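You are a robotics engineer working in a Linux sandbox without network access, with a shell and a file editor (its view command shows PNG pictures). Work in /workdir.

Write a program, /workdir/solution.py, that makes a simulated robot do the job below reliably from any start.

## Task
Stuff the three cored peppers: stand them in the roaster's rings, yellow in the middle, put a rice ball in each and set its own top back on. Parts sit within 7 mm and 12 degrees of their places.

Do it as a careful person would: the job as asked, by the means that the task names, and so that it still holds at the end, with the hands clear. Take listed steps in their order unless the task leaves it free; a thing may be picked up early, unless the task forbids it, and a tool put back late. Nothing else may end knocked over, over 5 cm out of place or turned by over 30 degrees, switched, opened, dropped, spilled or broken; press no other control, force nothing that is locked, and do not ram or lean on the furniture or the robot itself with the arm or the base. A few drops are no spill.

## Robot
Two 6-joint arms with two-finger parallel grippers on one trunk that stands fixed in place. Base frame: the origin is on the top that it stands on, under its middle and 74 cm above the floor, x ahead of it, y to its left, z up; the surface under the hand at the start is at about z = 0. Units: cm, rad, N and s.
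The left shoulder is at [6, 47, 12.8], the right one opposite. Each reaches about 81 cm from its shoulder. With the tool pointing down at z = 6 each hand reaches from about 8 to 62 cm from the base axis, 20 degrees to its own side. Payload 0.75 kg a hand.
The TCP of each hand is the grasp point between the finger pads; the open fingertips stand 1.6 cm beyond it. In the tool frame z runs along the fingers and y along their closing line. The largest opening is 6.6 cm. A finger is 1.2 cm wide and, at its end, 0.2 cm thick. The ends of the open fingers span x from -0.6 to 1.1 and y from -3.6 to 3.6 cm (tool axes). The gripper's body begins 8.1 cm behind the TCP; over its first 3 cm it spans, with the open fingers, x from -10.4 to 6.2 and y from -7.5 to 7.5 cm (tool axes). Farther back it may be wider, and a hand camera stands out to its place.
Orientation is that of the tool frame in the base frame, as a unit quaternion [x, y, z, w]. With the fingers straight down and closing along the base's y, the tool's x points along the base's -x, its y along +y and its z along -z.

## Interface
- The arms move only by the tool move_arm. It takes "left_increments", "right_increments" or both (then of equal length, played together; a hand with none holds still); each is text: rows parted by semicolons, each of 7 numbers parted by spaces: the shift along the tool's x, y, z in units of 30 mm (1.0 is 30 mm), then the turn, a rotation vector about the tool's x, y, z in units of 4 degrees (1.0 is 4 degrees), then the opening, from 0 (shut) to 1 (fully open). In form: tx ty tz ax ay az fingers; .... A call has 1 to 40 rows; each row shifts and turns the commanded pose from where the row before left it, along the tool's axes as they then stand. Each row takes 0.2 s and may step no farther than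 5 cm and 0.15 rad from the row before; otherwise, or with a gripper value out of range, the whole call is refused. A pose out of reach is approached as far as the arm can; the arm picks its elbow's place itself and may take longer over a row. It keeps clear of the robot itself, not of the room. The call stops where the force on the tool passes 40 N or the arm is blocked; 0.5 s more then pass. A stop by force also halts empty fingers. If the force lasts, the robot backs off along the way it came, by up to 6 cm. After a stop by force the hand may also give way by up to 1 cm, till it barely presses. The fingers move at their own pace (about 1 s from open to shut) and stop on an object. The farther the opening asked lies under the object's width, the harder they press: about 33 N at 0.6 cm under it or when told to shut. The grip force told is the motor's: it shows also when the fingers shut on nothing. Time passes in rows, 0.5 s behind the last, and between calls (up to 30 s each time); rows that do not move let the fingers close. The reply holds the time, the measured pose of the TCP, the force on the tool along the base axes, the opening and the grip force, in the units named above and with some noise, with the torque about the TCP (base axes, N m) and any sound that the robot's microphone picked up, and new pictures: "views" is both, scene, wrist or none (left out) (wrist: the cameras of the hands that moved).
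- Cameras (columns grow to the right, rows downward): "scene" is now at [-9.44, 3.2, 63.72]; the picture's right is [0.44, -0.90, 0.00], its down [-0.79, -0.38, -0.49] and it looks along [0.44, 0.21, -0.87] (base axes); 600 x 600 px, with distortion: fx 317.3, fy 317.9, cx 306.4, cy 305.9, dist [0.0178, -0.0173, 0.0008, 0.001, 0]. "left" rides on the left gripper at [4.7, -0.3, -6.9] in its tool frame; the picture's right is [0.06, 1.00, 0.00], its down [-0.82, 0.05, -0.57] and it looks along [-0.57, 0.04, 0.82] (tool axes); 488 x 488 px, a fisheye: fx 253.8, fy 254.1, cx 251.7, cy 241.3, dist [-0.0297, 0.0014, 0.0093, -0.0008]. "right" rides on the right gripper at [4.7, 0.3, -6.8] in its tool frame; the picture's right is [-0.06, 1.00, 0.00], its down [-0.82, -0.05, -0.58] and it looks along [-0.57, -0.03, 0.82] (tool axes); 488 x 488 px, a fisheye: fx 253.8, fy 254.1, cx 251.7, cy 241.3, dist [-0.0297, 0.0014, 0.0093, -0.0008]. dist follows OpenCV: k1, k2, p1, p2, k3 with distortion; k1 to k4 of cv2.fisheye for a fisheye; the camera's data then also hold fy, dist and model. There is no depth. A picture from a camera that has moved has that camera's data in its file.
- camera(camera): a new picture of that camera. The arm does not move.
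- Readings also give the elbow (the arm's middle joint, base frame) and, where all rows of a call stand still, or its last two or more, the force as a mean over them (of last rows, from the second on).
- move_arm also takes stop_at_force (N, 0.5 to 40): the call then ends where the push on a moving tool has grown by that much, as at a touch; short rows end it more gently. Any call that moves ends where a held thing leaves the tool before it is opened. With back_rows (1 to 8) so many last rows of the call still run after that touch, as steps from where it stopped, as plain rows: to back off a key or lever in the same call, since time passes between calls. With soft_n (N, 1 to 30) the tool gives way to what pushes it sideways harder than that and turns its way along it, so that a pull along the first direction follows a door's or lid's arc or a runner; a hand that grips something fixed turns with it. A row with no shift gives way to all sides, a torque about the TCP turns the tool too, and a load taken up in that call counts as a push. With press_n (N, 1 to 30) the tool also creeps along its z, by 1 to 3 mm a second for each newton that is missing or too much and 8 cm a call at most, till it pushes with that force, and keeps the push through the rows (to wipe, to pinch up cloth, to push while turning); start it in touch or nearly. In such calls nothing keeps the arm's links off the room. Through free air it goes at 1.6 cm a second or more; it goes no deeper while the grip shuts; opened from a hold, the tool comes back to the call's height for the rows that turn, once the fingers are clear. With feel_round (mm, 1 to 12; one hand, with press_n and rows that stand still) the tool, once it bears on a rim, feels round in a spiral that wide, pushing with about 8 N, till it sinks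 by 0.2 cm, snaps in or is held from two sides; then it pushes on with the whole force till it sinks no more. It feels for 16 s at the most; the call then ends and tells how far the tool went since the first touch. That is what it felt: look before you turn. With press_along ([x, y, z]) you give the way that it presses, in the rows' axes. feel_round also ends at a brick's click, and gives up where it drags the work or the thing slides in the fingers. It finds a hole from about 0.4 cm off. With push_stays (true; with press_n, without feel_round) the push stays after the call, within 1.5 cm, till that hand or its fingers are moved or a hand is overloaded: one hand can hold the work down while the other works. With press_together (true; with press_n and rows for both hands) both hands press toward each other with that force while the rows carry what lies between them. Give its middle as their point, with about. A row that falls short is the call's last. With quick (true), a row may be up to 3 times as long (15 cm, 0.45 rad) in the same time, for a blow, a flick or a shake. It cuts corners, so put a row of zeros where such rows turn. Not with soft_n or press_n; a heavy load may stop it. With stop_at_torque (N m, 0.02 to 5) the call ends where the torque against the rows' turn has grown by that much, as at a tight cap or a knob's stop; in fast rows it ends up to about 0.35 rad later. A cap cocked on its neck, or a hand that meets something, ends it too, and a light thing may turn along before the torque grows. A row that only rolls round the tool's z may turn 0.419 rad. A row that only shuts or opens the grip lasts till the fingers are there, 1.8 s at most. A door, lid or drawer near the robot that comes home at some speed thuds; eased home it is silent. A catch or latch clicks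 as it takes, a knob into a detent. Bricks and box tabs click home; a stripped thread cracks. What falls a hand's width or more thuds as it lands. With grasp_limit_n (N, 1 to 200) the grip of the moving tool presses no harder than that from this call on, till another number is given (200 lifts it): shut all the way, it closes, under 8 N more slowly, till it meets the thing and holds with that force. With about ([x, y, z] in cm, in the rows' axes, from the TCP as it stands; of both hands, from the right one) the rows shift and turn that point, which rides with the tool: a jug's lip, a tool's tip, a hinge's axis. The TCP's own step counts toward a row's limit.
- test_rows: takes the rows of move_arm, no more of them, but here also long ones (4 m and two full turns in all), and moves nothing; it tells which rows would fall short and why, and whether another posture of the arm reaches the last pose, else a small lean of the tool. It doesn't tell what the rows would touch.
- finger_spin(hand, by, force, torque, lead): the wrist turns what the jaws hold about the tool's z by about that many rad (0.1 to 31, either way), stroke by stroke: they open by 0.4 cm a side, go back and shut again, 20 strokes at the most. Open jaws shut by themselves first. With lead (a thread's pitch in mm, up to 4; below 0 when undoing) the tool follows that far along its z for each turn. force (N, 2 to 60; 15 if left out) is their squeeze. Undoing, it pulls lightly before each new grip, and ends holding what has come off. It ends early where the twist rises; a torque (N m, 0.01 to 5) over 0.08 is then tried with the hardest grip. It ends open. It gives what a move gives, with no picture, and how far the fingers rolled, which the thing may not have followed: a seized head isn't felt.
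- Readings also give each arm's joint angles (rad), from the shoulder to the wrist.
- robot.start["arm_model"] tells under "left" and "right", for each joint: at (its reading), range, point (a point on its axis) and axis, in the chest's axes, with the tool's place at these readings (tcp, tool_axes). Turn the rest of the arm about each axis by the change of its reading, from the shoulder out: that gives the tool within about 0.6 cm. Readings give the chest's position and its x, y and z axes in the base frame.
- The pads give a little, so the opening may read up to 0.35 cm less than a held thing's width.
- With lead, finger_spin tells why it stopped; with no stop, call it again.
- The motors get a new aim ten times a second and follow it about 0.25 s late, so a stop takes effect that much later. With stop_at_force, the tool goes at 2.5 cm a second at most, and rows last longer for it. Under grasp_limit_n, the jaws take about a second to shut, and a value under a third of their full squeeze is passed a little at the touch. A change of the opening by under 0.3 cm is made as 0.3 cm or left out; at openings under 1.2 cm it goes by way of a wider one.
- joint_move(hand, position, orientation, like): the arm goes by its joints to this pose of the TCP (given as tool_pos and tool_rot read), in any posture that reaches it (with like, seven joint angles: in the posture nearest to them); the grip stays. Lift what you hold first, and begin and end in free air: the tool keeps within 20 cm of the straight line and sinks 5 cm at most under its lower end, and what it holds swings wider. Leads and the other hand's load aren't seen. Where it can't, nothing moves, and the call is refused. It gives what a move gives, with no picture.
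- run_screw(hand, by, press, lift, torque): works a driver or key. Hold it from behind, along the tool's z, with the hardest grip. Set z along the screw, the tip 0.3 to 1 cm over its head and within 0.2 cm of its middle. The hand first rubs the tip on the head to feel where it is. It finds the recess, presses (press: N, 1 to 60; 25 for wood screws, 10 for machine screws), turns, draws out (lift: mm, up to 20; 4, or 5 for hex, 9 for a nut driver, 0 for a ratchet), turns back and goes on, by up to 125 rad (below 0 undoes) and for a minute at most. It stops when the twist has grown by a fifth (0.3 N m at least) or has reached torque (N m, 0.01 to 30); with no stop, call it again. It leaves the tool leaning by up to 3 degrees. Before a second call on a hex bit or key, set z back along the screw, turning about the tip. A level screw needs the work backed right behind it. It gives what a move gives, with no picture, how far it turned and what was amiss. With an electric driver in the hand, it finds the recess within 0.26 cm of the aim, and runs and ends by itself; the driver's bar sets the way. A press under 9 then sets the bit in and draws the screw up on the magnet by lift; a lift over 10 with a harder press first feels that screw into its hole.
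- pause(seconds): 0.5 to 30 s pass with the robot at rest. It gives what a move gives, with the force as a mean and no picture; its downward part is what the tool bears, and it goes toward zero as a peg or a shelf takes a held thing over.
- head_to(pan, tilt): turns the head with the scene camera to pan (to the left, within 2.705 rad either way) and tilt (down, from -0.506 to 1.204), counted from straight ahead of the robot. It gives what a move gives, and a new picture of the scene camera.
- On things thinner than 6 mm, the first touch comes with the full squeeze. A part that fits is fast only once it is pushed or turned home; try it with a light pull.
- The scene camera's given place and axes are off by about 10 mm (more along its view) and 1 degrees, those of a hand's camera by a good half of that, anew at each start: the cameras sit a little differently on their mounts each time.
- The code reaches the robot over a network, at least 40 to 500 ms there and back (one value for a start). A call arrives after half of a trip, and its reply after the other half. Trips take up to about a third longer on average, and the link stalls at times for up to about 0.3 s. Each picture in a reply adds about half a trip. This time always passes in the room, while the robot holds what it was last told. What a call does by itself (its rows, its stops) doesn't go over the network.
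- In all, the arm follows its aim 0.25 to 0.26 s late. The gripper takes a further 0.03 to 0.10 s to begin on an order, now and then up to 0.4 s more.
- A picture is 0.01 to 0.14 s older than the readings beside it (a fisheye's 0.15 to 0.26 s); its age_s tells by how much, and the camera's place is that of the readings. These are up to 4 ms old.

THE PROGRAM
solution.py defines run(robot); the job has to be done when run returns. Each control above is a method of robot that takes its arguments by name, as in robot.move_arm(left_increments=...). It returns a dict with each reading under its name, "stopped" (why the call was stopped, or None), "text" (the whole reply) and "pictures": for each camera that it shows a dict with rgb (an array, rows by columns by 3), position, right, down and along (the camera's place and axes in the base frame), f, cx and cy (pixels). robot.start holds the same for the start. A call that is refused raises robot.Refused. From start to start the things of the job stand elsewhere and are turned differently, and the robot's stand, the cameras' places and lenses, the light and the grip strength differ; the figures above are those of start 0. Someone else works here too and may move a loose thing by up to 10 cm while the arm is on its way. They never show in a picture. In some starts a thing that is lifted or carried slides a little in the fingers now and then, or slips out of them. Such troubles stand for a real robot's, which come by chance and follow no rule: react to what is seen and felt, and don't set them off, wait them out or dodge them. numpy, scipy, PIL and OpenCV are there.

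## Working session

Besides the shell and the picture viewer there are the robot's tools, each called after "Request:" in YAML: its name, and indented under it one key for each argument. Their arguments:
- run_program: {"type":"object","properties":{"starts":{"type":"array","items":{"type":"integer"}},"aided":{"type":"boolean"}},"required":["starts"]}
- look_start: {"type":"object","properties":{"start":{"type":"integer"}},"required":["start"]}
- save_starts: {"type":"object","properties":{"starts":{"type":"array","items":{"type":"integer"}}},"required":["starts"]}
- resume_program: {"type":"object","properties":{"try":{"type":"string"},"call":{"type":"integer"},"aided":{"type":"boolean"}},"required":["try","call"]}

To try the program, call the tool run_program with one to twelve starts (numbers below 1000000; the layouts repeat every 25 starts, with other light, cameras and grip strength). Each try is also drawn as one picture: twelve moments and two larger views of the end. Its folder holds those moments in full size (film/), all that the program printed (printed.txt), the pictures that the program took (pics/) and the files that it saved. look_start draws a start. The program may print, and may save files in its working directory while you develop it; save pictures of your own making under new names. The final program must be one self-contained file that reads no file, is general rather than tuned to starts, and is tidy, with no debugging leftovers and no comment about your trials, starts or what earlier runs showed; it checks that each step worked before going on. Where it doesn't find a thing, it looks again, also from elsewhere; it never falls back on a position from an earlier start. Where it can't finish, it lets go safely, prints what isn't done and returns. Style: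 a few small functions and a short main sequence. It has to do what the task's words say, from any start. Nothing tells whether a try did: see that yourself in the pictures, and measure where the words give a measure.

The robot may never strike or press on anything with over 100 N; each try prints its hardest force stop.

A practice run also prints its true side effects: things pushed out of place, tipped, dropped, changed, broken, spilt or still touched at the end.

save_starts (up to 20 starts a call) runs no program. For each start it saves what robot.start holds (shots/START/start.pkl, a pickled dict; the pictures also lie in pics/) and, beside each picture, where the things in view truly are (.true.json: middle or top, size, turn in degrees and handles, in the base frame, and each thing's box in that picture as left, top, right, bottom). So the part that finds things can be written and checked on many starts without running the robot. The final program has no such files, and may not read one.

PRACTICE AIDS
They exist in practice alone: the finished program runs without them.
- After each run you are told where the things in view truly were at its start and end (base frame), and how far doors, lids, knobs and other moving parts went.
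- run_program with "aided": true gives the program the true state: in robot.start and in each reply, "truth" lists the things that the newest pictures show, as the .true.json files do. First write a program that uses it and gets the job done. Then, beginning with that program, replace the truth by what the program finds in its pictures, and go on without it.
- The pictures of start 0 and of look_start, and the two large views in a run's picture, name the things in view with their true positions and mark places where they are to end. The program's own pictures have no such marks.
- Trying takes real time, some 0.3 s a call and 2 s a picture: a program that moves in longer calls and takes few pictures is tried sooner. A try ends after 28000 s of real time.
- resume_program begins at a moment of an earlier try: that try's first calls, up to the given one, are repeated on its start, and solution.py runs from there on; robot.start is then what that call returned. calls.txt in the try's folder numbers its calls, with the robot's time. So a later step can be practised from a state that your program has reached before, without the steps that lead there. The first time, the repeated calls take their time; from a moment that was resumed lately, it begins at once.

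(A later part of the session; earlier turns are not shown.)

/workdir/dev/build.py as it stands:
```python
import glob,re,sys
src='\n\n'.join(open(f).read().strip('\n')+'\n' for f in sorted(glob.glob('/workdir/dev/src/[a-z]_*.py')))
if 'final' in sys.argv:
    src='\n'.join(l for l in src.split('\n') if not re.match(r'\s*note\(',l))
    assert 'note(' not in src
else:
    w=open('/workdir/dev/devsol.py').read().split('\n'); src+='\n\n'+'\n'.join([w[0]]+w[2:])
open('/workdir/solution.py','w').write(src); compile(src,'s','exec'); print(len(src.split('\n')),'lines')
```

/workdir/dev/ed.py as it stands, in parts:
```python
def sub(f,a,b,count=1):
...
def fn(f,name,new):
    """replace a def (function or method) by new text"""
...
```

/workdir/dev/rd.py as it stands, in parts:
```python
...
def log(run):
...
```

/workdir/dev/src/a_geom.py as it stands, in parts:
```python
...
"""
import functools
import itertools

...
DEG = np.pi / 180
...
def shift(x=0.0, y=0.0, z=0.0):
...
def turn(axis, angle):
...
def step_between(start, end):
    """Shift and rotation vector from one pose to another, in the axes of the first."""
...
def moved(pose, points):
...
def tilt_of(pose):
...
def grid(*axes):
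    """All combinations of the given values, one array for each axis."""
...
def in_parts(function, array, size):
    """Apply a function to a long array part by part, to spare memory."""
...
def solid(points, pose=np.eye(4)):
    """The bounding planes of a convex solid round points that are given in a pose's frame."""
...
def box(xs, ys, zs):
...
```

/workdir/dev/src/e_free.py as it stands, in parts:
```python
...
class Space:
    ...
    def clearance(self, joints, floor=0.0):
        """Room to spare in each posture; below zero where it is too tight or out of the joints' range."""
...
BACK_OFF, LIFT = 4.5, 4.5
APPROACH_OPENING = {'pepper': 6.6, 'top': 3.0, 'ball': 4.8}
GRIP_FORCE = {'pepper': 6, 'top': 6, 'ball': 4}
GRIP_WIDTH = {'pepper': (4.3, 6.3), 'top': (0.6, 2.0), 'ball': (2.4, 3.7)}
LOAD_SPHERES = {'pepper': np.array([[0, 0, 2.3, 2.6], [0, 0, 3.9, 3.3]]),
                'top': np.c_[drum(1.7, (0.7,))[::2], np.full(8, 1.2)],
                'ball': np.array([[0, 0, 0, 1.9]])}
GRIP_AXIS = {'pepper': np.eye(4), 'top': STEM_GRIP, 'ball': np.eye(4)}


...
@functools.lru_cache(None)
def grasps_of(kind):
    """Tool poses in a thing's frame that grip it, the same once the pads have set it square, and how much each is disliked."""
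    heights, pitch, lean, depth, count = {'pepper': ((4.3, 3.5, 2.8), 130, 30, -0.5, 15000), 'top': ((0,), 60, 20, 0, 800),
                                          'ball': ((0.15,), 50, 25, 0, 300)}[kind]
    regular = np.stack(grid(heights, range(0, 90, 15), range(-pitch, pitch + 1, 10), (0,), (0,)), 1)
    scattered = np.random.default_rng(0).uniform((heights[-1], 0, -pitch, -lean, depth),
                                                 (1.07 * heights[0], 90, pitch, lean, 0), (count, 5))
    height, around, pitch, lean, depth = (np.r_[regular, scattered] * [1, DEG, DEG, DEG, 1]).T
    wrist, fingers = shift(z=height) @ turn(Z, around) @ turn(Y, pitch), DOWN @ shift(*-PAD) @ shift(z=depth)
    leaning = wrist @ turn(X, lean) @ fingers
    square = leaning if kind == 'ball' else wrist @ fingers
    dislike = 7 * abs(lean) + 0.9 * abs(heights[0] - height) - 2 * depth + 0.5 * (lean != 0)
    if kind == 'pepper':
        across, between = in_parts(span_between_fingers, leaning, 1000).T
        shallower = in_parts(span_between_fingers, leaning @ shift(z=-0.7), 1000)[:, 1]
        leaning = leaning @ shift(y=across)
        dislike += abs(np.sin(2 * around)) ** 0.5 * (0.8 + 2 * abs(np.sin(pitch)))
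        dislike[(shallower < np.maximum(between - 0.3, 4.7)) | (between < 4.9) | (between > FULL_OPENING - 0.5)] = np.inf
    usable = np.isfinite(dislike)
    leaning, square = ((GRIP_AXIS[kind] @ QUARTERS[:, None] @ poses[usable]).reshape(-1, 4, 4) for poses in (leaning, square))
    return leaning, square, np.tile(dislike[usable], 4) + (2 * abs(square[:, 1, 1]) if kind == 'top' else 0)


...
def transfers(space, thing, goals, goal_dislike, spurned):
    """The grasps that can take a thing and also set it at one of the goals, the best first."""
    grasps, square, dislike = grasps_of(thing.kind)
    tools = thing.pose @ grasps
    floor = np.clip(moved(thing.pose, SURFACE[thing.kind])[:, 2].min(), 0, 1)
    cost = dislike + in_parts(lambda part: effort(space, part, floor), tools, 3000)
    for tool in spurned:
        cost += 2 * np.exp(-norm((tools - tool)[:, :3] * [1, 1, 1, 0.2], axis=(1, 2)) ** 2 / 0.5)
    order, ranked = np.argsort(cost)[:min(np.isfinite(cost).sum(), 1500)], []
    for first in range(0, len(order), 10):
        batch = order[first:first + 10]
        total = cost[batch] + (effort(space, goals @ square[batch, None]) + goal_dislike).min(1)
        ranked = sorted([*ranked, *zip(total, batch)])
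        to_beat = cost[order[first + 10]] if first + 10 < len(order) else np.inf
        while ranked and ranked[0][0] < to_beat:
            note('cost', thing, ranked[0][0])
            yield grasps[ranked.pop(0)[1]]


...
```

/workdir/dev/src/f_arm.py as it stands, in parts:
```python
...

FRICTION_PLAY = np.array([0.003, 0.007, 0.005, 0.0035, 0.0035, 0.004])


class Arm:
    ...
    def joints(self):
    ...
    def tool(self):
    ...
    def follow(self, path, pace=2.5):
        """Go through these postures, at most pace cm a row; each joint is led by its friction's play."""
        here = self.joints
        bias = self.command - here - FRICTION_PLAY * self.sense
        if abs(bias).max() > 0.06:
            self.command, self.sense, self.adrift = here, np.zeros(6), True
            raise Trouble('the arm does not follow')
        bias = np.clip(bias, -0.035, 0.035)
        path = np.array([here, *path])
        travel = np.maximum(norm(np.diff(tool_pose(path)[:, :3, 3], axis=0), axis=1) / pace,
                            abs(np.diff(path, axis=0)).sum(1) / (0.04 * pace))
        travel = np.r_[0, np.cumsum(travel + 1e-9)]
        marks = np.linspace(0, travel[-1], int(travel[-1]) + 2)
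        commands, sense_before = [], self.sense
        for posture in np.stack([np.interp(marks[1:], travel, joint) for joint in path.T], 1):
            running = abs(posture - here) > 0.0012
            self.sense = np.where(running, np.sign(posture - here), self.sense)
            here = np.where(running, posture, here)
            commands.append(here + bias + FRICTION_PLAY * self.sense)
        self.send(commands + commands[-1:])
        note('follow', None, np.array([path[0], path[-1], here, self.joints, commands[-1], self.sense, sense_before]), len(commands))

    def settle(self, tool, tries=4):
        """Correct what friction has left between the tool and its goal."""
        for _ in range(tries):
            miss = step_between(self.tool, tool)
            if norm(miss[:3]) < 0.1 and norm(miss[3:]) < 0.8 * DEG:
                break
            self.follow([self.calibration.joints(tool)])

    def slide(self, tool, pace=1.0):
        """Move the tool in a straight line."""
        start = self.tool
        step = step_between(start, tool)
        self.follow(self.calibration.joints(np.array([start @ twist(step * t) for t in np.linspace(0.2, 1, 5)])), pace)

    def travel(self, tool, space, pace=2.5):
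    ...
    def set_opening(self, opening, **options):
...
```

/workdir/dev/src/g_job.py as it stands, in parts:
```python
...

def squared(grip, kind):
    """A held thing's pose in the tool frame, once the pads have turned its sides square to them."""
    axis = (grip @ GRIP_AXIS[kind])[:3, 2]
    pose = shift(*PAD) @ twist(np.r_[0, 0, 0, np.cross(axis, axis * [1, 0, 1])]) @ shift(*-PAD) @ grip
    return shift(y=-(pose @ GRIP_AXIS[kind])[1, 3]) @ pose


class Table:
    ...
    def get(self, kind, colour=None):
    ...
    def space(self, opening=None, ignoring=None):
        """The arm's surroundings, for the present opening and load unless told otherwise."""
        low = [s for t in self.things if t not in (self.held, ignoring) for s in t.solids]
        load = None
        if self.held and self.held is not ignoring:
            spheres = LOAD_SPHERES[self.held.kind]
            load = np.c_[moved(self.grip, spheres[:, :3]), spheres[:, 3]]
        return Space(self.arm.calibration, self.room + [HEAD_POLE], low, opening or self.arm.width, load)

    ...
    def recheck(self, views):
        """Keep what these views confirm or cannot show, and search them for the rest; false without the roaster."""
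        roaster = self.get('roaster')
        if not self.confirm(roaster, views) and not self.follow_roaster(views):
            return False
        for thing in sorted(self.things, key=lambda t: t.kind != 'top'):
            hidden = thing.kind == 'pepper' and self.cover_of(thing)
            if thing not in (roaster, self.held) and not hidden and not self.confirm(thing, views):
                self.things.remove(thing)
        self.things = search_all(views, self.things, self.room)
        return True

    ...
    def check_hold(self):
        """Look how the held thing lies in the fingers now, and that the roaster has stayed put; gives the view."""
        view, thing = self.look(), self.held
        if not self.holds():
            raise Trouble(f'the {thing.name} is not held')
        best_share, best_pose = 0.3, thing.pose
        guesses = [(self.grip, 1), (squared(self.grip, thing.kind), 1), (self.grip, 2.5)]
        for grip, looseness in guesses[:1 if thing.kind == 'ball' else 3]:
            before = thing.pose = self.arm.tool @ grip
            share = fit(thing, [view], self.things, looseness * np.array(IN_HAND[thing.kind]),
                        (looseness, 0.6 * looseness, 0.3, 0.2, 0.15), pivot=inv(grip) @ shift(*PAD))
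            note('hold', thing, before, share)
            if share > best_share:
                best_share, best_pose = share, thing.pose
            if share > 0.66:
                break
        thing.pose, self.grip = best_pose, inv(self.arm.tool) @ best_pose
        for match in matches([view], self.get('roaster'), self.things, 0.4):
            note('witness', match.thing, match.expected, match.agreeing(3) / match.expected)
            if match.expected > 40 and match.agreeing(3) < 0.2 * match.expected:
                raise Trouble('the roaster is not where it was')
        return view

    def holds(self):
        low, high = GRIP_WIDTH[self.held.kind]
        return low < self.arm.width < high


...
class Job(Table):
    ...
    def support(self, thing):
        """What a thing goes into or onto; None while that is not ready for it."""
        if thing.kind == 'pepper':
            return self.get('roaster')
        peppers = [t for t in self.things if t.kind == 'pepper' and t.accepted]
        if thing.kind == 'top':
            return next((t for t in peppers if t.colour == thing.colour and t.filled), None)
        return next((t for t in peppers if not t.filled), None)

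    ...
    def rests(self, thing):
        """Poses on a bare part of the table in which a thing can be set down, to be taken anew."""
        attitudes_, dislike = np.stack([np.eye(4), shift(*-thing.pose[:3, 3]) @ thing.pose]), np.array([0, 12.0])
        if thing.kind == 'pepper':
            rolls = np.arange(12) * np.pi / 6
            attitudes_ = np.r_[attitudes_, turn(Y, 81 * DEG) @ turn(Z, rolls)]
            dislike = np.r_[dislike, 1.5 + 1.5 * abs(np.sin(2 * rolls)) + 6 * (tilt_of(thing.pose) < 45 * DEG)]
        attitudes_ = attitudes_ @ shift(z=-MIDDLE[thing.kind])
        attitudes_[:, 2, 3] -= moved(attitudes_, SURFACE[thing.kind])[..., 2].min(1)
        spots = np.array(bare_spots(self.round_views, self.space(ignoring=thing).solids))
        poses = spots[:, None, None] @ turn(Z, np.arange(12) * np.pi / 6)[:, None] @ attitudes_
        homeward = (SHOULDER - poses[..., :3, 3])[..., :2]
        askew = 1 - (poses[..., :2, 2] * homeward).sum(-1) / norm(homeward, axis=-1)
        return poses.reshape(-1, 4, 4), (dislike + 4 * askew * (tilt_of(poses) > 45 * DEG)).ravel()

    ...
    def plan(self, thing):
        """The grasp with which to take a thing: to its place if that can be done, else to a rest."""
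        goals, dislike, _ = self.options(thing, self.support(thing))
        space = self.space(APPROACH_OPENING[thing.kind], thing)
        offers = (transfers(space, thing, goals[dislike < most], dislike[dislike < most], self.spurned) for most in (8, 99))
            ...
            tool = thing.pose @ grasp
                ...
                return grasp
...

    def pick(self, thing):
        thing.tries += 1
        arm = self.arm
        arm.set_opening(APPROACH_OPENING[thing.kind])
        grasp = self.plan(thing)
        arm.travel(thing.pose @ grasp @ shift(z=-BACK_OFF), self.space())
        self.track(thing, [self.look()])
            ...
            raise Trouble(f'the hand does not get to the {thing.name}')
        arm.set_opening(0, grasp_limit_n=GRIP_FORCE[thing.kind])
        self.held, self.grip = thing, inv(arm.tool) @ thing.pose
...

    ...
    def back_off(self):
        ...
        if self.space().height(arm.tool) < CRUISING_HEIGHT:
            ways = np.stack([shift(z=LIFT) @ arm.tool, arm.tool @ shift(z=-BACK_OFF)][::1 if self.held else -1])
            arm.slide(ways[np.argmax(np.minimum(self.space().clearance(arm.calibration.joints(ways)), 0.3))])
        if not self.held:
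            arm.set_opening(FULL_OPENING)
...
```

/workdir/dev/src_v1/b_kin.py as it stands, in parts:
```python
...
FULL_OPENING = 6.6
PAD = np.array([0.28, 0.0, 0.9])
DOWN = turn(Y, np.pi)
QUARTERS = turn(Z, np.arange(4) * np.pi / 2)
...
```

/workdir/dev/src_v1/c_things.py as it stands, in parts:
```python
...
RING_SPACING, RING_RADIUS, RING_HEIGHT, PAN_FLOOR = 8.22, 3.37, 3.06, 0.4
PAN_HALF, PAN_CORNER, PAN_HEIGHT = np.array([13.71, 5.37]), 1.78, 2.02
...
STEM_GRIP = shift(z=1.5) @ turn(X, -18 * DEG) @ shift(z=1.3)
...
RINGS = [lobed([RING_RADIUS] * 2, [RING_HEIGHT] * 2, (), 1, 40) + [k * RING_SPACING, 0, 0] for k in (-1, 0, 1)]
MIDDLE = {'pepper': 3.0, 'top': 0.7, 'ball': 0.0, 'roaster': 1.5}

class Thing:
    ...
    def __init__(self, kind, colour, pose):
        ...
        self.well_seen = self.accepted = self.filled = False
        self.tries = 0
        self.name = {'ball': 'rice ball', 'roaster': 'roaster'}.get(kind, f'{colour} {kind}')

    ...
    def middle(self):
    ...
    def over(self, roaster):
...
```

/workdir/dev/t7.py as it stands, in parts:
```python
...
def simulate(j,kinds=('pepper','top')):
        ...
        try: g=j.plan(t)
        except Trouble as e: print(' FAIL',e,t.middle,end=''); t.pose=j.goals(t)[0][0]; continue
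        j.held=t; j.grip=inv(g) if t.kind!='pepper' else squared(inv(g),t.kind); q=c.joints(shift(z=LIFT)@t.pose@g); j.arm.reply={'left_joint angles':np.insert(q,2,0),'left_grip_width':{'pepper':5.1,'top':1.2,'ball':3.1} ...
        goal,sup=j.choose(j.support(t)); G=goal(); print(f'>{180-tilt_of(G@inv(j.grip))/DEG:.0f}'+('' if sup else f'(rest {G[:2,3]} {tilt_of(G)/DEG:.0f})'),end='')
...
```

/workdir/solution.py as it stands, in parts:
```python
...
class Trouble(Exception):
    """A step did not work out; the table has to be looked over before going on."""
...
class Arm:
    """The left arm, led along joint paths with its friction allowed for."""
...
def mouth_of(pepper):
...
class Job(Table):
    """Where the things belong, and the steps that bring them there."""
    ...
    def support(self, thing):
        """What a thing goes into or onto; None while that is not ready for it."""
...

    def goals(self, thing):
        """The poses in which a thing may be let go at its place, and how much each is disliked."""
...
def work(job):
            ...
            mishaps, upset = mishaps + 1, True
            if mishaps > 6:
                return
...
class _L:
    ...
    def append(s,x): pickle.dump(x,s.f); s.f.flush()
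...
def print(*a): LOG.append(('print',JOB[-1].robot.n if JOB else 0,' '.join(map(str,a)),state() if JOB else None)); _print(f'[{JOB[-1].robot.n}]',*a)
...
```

```bash
cd /workdir/dev; cat > e4.py <<'E'
from ed import *
A='f_arm'; F='e_free'; G='g_job'; T='c_things'
sub(A,"FRICTION_PLAY = np.array([0.003, 0.007, 0.005, 0.0035, 0.0035, 0.004])\n",'''JOINT_SCATTER = np.array([0.0025, 0.0035, 0.004, 0.0033, 0.004, 0.004])


def friction_play(joints):
    """How far each joint trails its command; the shoulder's friction grows with its load."""
    load = abs(np.sin(joints[1] + 0.2) + 0.7 * np.sin(joints[1] + joints[2]))
    return np.array([0.002, 0.003 + 0.006 * load, 0.005, 0.0022, 0.0024, 0.0025])
''')
sub(A,"here - FRICTION_PLAY * self.sense","here - friction_play(here) * self.sense")
sub(A,"bias + FRICTION_PLAY * self.sense","bias + friction_play(here) * self.sense")
fn(A,'settle','''
    def settle(self, tool, tries=4):
        """Correct what friction has left between the tool and its goal, with the joints whose move is worth its scatter."""
        scale, choices = np.repeat([1, 5], 3), np.array(list(itertools.product((0, 1), repeat=6)))
        for _ in range(tries):
            here, miss = self.tool, scale * step_between(self.tool, tool)
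            probes = self.calibration.tool(self.joints + 1e-4 * np.eye(6))
            slopes = np.transpose([scale * step_between(here, probe) for probe in probes]) / 1e-4
            steps = np.linalg.pinv(slopes * choices[:, None]) @ miss
            left = norm(steps @ slopes.T - miss, axis=1) ** 2 + choices @ (norm(slopes, axis=0) * JOINT_SCATTER) ** 2
            if left[0] < left.min() + 0.08 ** 2:
                break
            self.follow([self.joints + steps[np.argmin(left)]])
''')
# ---- holds
s=open('src/e_free.py').read(); a=s.index('APPROACH_OPENING ='); b=s.index('LOAD_SPHERES =')
s=s[:a]+'''# A way to hold a thing: the opening on the way to it, the force, the widths that show that it is held,
# the axis that the pads close on, the heights along it, and how far the hand may pitch, lean and stay back.
Hold = collections.namedtuple('Hold', 'opening force widths axis heights pitch lean back')
HOLDS = {'pepper': Hold(6.6, 6, (4.3, 6.3), np.eye(4), (4.3, 3.5, 2.8), 130, 30, 0.5),
         'top': Hold(3.0, 6, (0.6, 2.0), STEM_GRIP, (0,), 60, 20, 0),
         'upturned top': Hold(6.6, 6, (4.3, 6.3), np.eye(4), (0.5,), 180, 10, 0),
         'ball': Hold(4.8, 4, (2.4, 3.7), np.eye(4), (0.15,), 50, 25, 0)}
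'''+s[b:]
s=s.replace("GRIP_AXIS = {'pepper': np.eye(4), 'top': STEM_GRIP, 'ball': np.eye(4)}\n","")
open('src/e_free.py','w').write(s)
sub('a_geom',"import functools\n","import collections\nimport functools\n")
fn(F,'grasps_of','''
def grasps_of(way):
    """Tool poses in a thing's frame that grip it, the same once the pads have set it square, and how much each is disliked."""
    hold = HOLDS[way]
    regular = np.stack(grid(hold.heights, range(0, 90, 15), range(-hold.pitch, hold.pitch + 1, 10), (0,), (0,)), 1)
    scattered = np.random.default_rng(0).uniform((hold.heights[-1], 0, -hold.pitch, -hold.lean, 0),
                                                 (1.07 * hold.heights[0], 90, hold.pitch, hold.lean, hold.back),
                                                 (15000 if way == 'pepper' else 800, 5))
    height, around, pitch, lean, back = (np.r_[regular, scattered] * [1, DEG, DEG, DEG, 1]).T
    wrist, fingers = shift(z=height) @ turn(Z, around) @ turn(Y, pitch), DOWN @ shift(*-PAD) @ shift(z=-back)
    leaning = wrist @ turn(X, lean) @ fingers
    square = leaning if way == 'ball' else wrist @ fingers
    dislike = 7 * abs(lean) + 0.9 * abs(hold.heights[0] - height) + 2 * back + 0.5 * (lean != 0)
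    if hold.opening == FULL_OPENING:
        dislike += abs(np.sin(2 * around)) ** 0.5 * (0.8 + 2 * abs(np.sin(pitch)))
    if way == 'pepper':
        across, between = in_parts(span_between_fingers, leaning, 1000).T
        shallower = in_parts(span_between_fingers, leaning @ shift(z=-0.7), 1000)[:, 1]
        leaning = leaning @ shift(y=across)
        dislike[(shallower < np.maximum(between - 0.3, 4.7)) | (between < 4.9) | (between > FULL_OPENING - 0.5)] = np.inf
    usable = np.isfinite(dislike)
    leaning, square = ((hold.axis @ QUARTERS[:, None] @ poses[usable]).reshape(-1, 4, 4) for poses in (leaning, square))
    return leaning, square, np.tile(dislike[usable], 4) + 2 * abs(square[:, 1, 1]) * (way == 'top')
''')
sub(F,"grasps_of(thing.kind)","grasps_of(thing.way)")
sub(T,"        self.tries = 0\n","        self.tries, self.way = 0, kind\n")
sub(T,"MIDDLE = {",'''ROASTER_PARTS = [box(xs, ys, (0, PAN_HEIGHT)) for side in (-1, 1) for xs, ys in (
    (side * (PAN_HALF[0] - [0, 0.4]), PAN_HALF[0] * 0 + PAN_HALF[1] * np.array([-1, 1])),
    (PAN_HALF[0] * np.array([-1, 1]), side * (PAN_HALF[1] - [0, 0.4])))]
ROASTER_PARTS += [moved(shift(k * RING_SPACING) @ turn(Z, j * np.pi / 4), box((3.1, 3.45), (-1.3, 1.3), (0, RING_HEIGHT)))
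                  for k in (-1, 0, 1) for j in range(8)]
MIDDLE = {'''.replace("PAN_HALF[0] * 0 + ",""))
sub(G,"def squared(grip, kind):","def squared(grip, hold):")
sub(G,"GRIP_AXIS[kind]","hold.axis",2)
sub(G,"squared(self.grip, thing.kind)","squared(self.grip, HOLDS[thing.way])")
sub(G,"GRIP_WIDTH[self.held.kind]","HOLDS[self.held.way].widths")
sub(G,"space = self.space(APPROACH_OPENING[thing.kind], thing)","space = self.space(HOLDS[thing.way].opening, thing)")
sub(G,"""        thing.tries += 1
        arm = self.arm
        arm.set_opening(APPROACH_OPENING[thing.kind])
""","""        thing.tries += 1
        thing.way = 'upturned top' if thing.kind == 'top' and tilt_of(thing.pose) > 70 * DEG else thing.kind
        arm, hold = self.arm, HOLDS[thing.way]
        arm.set_opening(hold.opening)
""")
sub(G,"GRIP_FORCE[thing.kind]","hold.force")
sub(G,"""        low = [s for t in self.things if t not in (self.held, ignoring) for s in t.solids]
""","""        roaster = self.get('roaster')
        in_pan = ignoring not in (None, self.held) and ignoring.over(roaster) and ignoring.middle[2] < 5
        low = [s for t in self.things if t not in (self.held, ignoring)
               for s in ([solid(part, t.pose) for part in ROASTER_PARTS] if in_pan and t is roaster else t.solids)]
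""")
sub(G,"""        if thing.kind == 'pepper':
            rolls = np.arange(12) * np.pi / 6
            attitudes_ = np.r_[attitudes_, turn(Y, 81 * DEG) @ turn(Z, rolls)]
""","""        if thing.kind != 'ball':
            rolls = np.arange(12) * np.pi / 6
            attitudes_ = np.r_[attitudes_, turn(Y, (81 if thing.kind == 'pepper' else 50) * DEG) @ turn(Z, rolls)]
""")
sub(G,"4 * askew * (tilt_of(poses) > 45 * DEG)","4 * askew * (tilt_of(poses) > 60 * DEG)")
sub(G,"        return next((t for t in peppers if not t.filled), None)","        return max((t for t in peppers if not t.filled), key=lambda t: norm(t.middle - thing.middle), default=None)")
sub(G,"""            ways = np.stack([shift(z=LIFT) @ arm.tool, arm.tool @ shift(z=-BACK_OFF)][::1 if self.held else -1])
            arm.slide(ways[np.argmax(np.minimum(self.space().clearance(arm.calibration.joints(ways)), 0.3))])
""","""            ways = np.array([way for length in (LIFT, LIFT / 2, 0) for way in
                             (shift(z=length) @ arm.tool, arm.tool @ shift(z=-length))[::1 if self.held else -1]])
            arm.slide(ways[np.argmax(np.minimum(self.space().clearance(arm.calibration.joints(ways)), 0.3))])
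""")
E
python e4.py; sed -i 's/squared(inv(g),t.kind)/squared(inv(g),HOLDS[t.way])/' t7.py; grep -n "support" src/g_job.py; python t7.py 19 3
```

```text
253:    def support(self, thing):
269:            due = [t for t in due if self.support(t)]
283:            return mouth_of(self.support(thing)) @ QUARTERS, 0
285:        return mouth_of(self.support(thing)) @ shift(z=height) @ turn(Z, around), 2 * (height - 0.75)
302:    def options(self, thing, support):
304:        goals, dislike = self.goals(thing) if support else (np.zeros((0, 4, 4)), 0)
310:        goals, dislike, _ = self.options(thing, self.support(thing))
343:    def choose(self, support):
346:        goals, dislike, at_place = self.options(thing, support)
353:        return (lambda: self.goals(thing)[0][best], support) if best < at_place else (lambda: goals[best], None)
357:        goal, support = self.choose(None if aside else self.support(thing))
358:        if support:
360:            self.track(support, [self.check_hold()])
371:        if support and thing.kind == 'ball':
375:        self.inspect(thing, support)
386:    def inspect(self, thing, support):
389:        if support and thing.kind == 'ball':
390:            look_into(support, views, self.things)
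391:            if not support.filled:
19 gp:12.2/20>1(rest [37.77  7.72] 81) gp:6.2/41>40 yp:2.4/10>10 rp:1.1/1>0 rb:3.2/10>10 rb:2.8/0>0 rb:4.6/30>30 yt:0.2/6>2 rt:1.4/10>23 gt:0.2/2>2 11s
3 yp:1.1/1>0 rp:1.0/1>0 gp:6.6/23L21>10 rb:3.5/10>10 rb:2.8/0>0 rb:2.7/0>0 yt:2.1/8>21 rt:0.7/11>22 gt:0.4/19>2 10s
```

```bash
cd /workdir/dev; cat > e5.py <<'E'
from ed import *
G='g_job'
sub(G,"def goals(self, thing):","def goals(self, thing, support):")
sub(G,"mouth_of(self.support(thing))","mouth_of(support)",2)
sub(G,"self.goals(thing) if support","self.goals(thing, support) if support")
sub(G,"self.goals(thing)[0][best]","self.goals(thing, support)[0][best]")
sub(G,"mishaps > 6","mishaps > 12")
E
python e5.py; sed -i 's/j.goals(t)\[0\]/j.goals(t,j.support(t))[0]/' t7.py
cat > faults.py <<'E'
# ---- practice only: let go of carried things at random moments, to exercise the recovery
class F: rng=None; rows=None; left=DROPS
_send=Arm.send; _pick=Job.pick
def pick(self,thing):
    if F.rng is None: F.rng=np.random.default_rng(int(abs(self.robot.start['pictures']['scene']['position'][0])*1e4)+SEED)
    _pick(self,thing)
    F.rows=int(F.rng.uniform(0,SPAN)) if F.left>0 and F.rng.random()<CHANCE[thing.kind] else None
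Job.pick=pick
def send(self,commands,**o):
    j=JOB[-1]
    if j.held and F.rows is not None and len(commands)>3 and self.opening==0:
        if F.rows<len(commands):
            k,F.rows=F.rows,None; F.left-=1
            if k: _send(self,commands[:k])
            self.opening=min(self.width+1.2,6.6); _send(self,[self.command]*3); self.opening=0; _send(self,[self.command]*6)
            self.command,self.sense,self.adrift=self.joints,np.zeros(6),True
            raise Trouble(f'DROP {j.held.name} {(self.tool@j.grip)[:3,3].round()}')
        F.rows-=len(commands)
    _send(self,commands,**o)
Arm.send=send
E
python - <<'E'
s=open('/workdir/dev/build.py').read()
s=s.replace("open('/workdir/solution.py','w')","""if 'drops' in sys.argv: src+='\\n'+sys.argv[-1]+'\\n'+open('/workdir/dev/faults.py').read()
open('/workdir/solution.py','w')""")
open('/workdir/dev/build.py','w').write(s)
E
python - <<'E'
import sys; sys.path.insert(0,'/workdir/dev')
from rd import *
for s in ('9','11'):
    L=log('017_start'+s); rows=0; out=[]; on=False
    for l in L:
        if l[0]=='note' and l[2]=='hold' and not on: on=True; rows=0; seq=[]
        if l[0]=='follow' and on and l[3]>2: seq.append(l[3]+1)
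        if l[0]=='note' and l[2]=='put': on=False; out.append(seq)
    print(out)
E
python build.py drops "DROPS=3; SEED=0; SPAN=60; CHANCE=dict(pepper=.3,ball=.3,top=.45)"
```

```text
[[42, 27, 8], [25, 28, 7], [58, 30, 11], [22, 15, 4], [16, 14, 5], [28, 13, 4], [37, 11, 5], [37, 15, 6], [28, 30, 5]]
[[20, 25, 10], [32, 27, 8], [42, 30, 7], [38, 11, 5], [53, 14, 5], [34, 10, 4], [48, 9, 4], [54, 31], [47, 15, 8, 4], [11, 10, 4]]
1689 lines
```

```bash
cd /workdir/dev; python - <<'E'
s=open('/workdir/dev/build.py').read()
s=s.replace("""+open('/workdir/dev/faults.py').read()""","""+"exec(open('/workdir/dev/faults.py').read())\\n\"""")
open('/workdir/dev/build.py','w').write(s)
E
python build.py drops "DROPS=3; SEED=0; SPAN=65; CHANCE=dict(pepper=.35,ball=.35,top=.5)"; tail -3 ../solution.py
```

```text
1670 lines

DROPS=3; SEED=0; SPAN=65; CHANCE=dict(pepper=.35,ball=.35,top=.5)
exec(open('/workdir/dev/faults.py').read())
```

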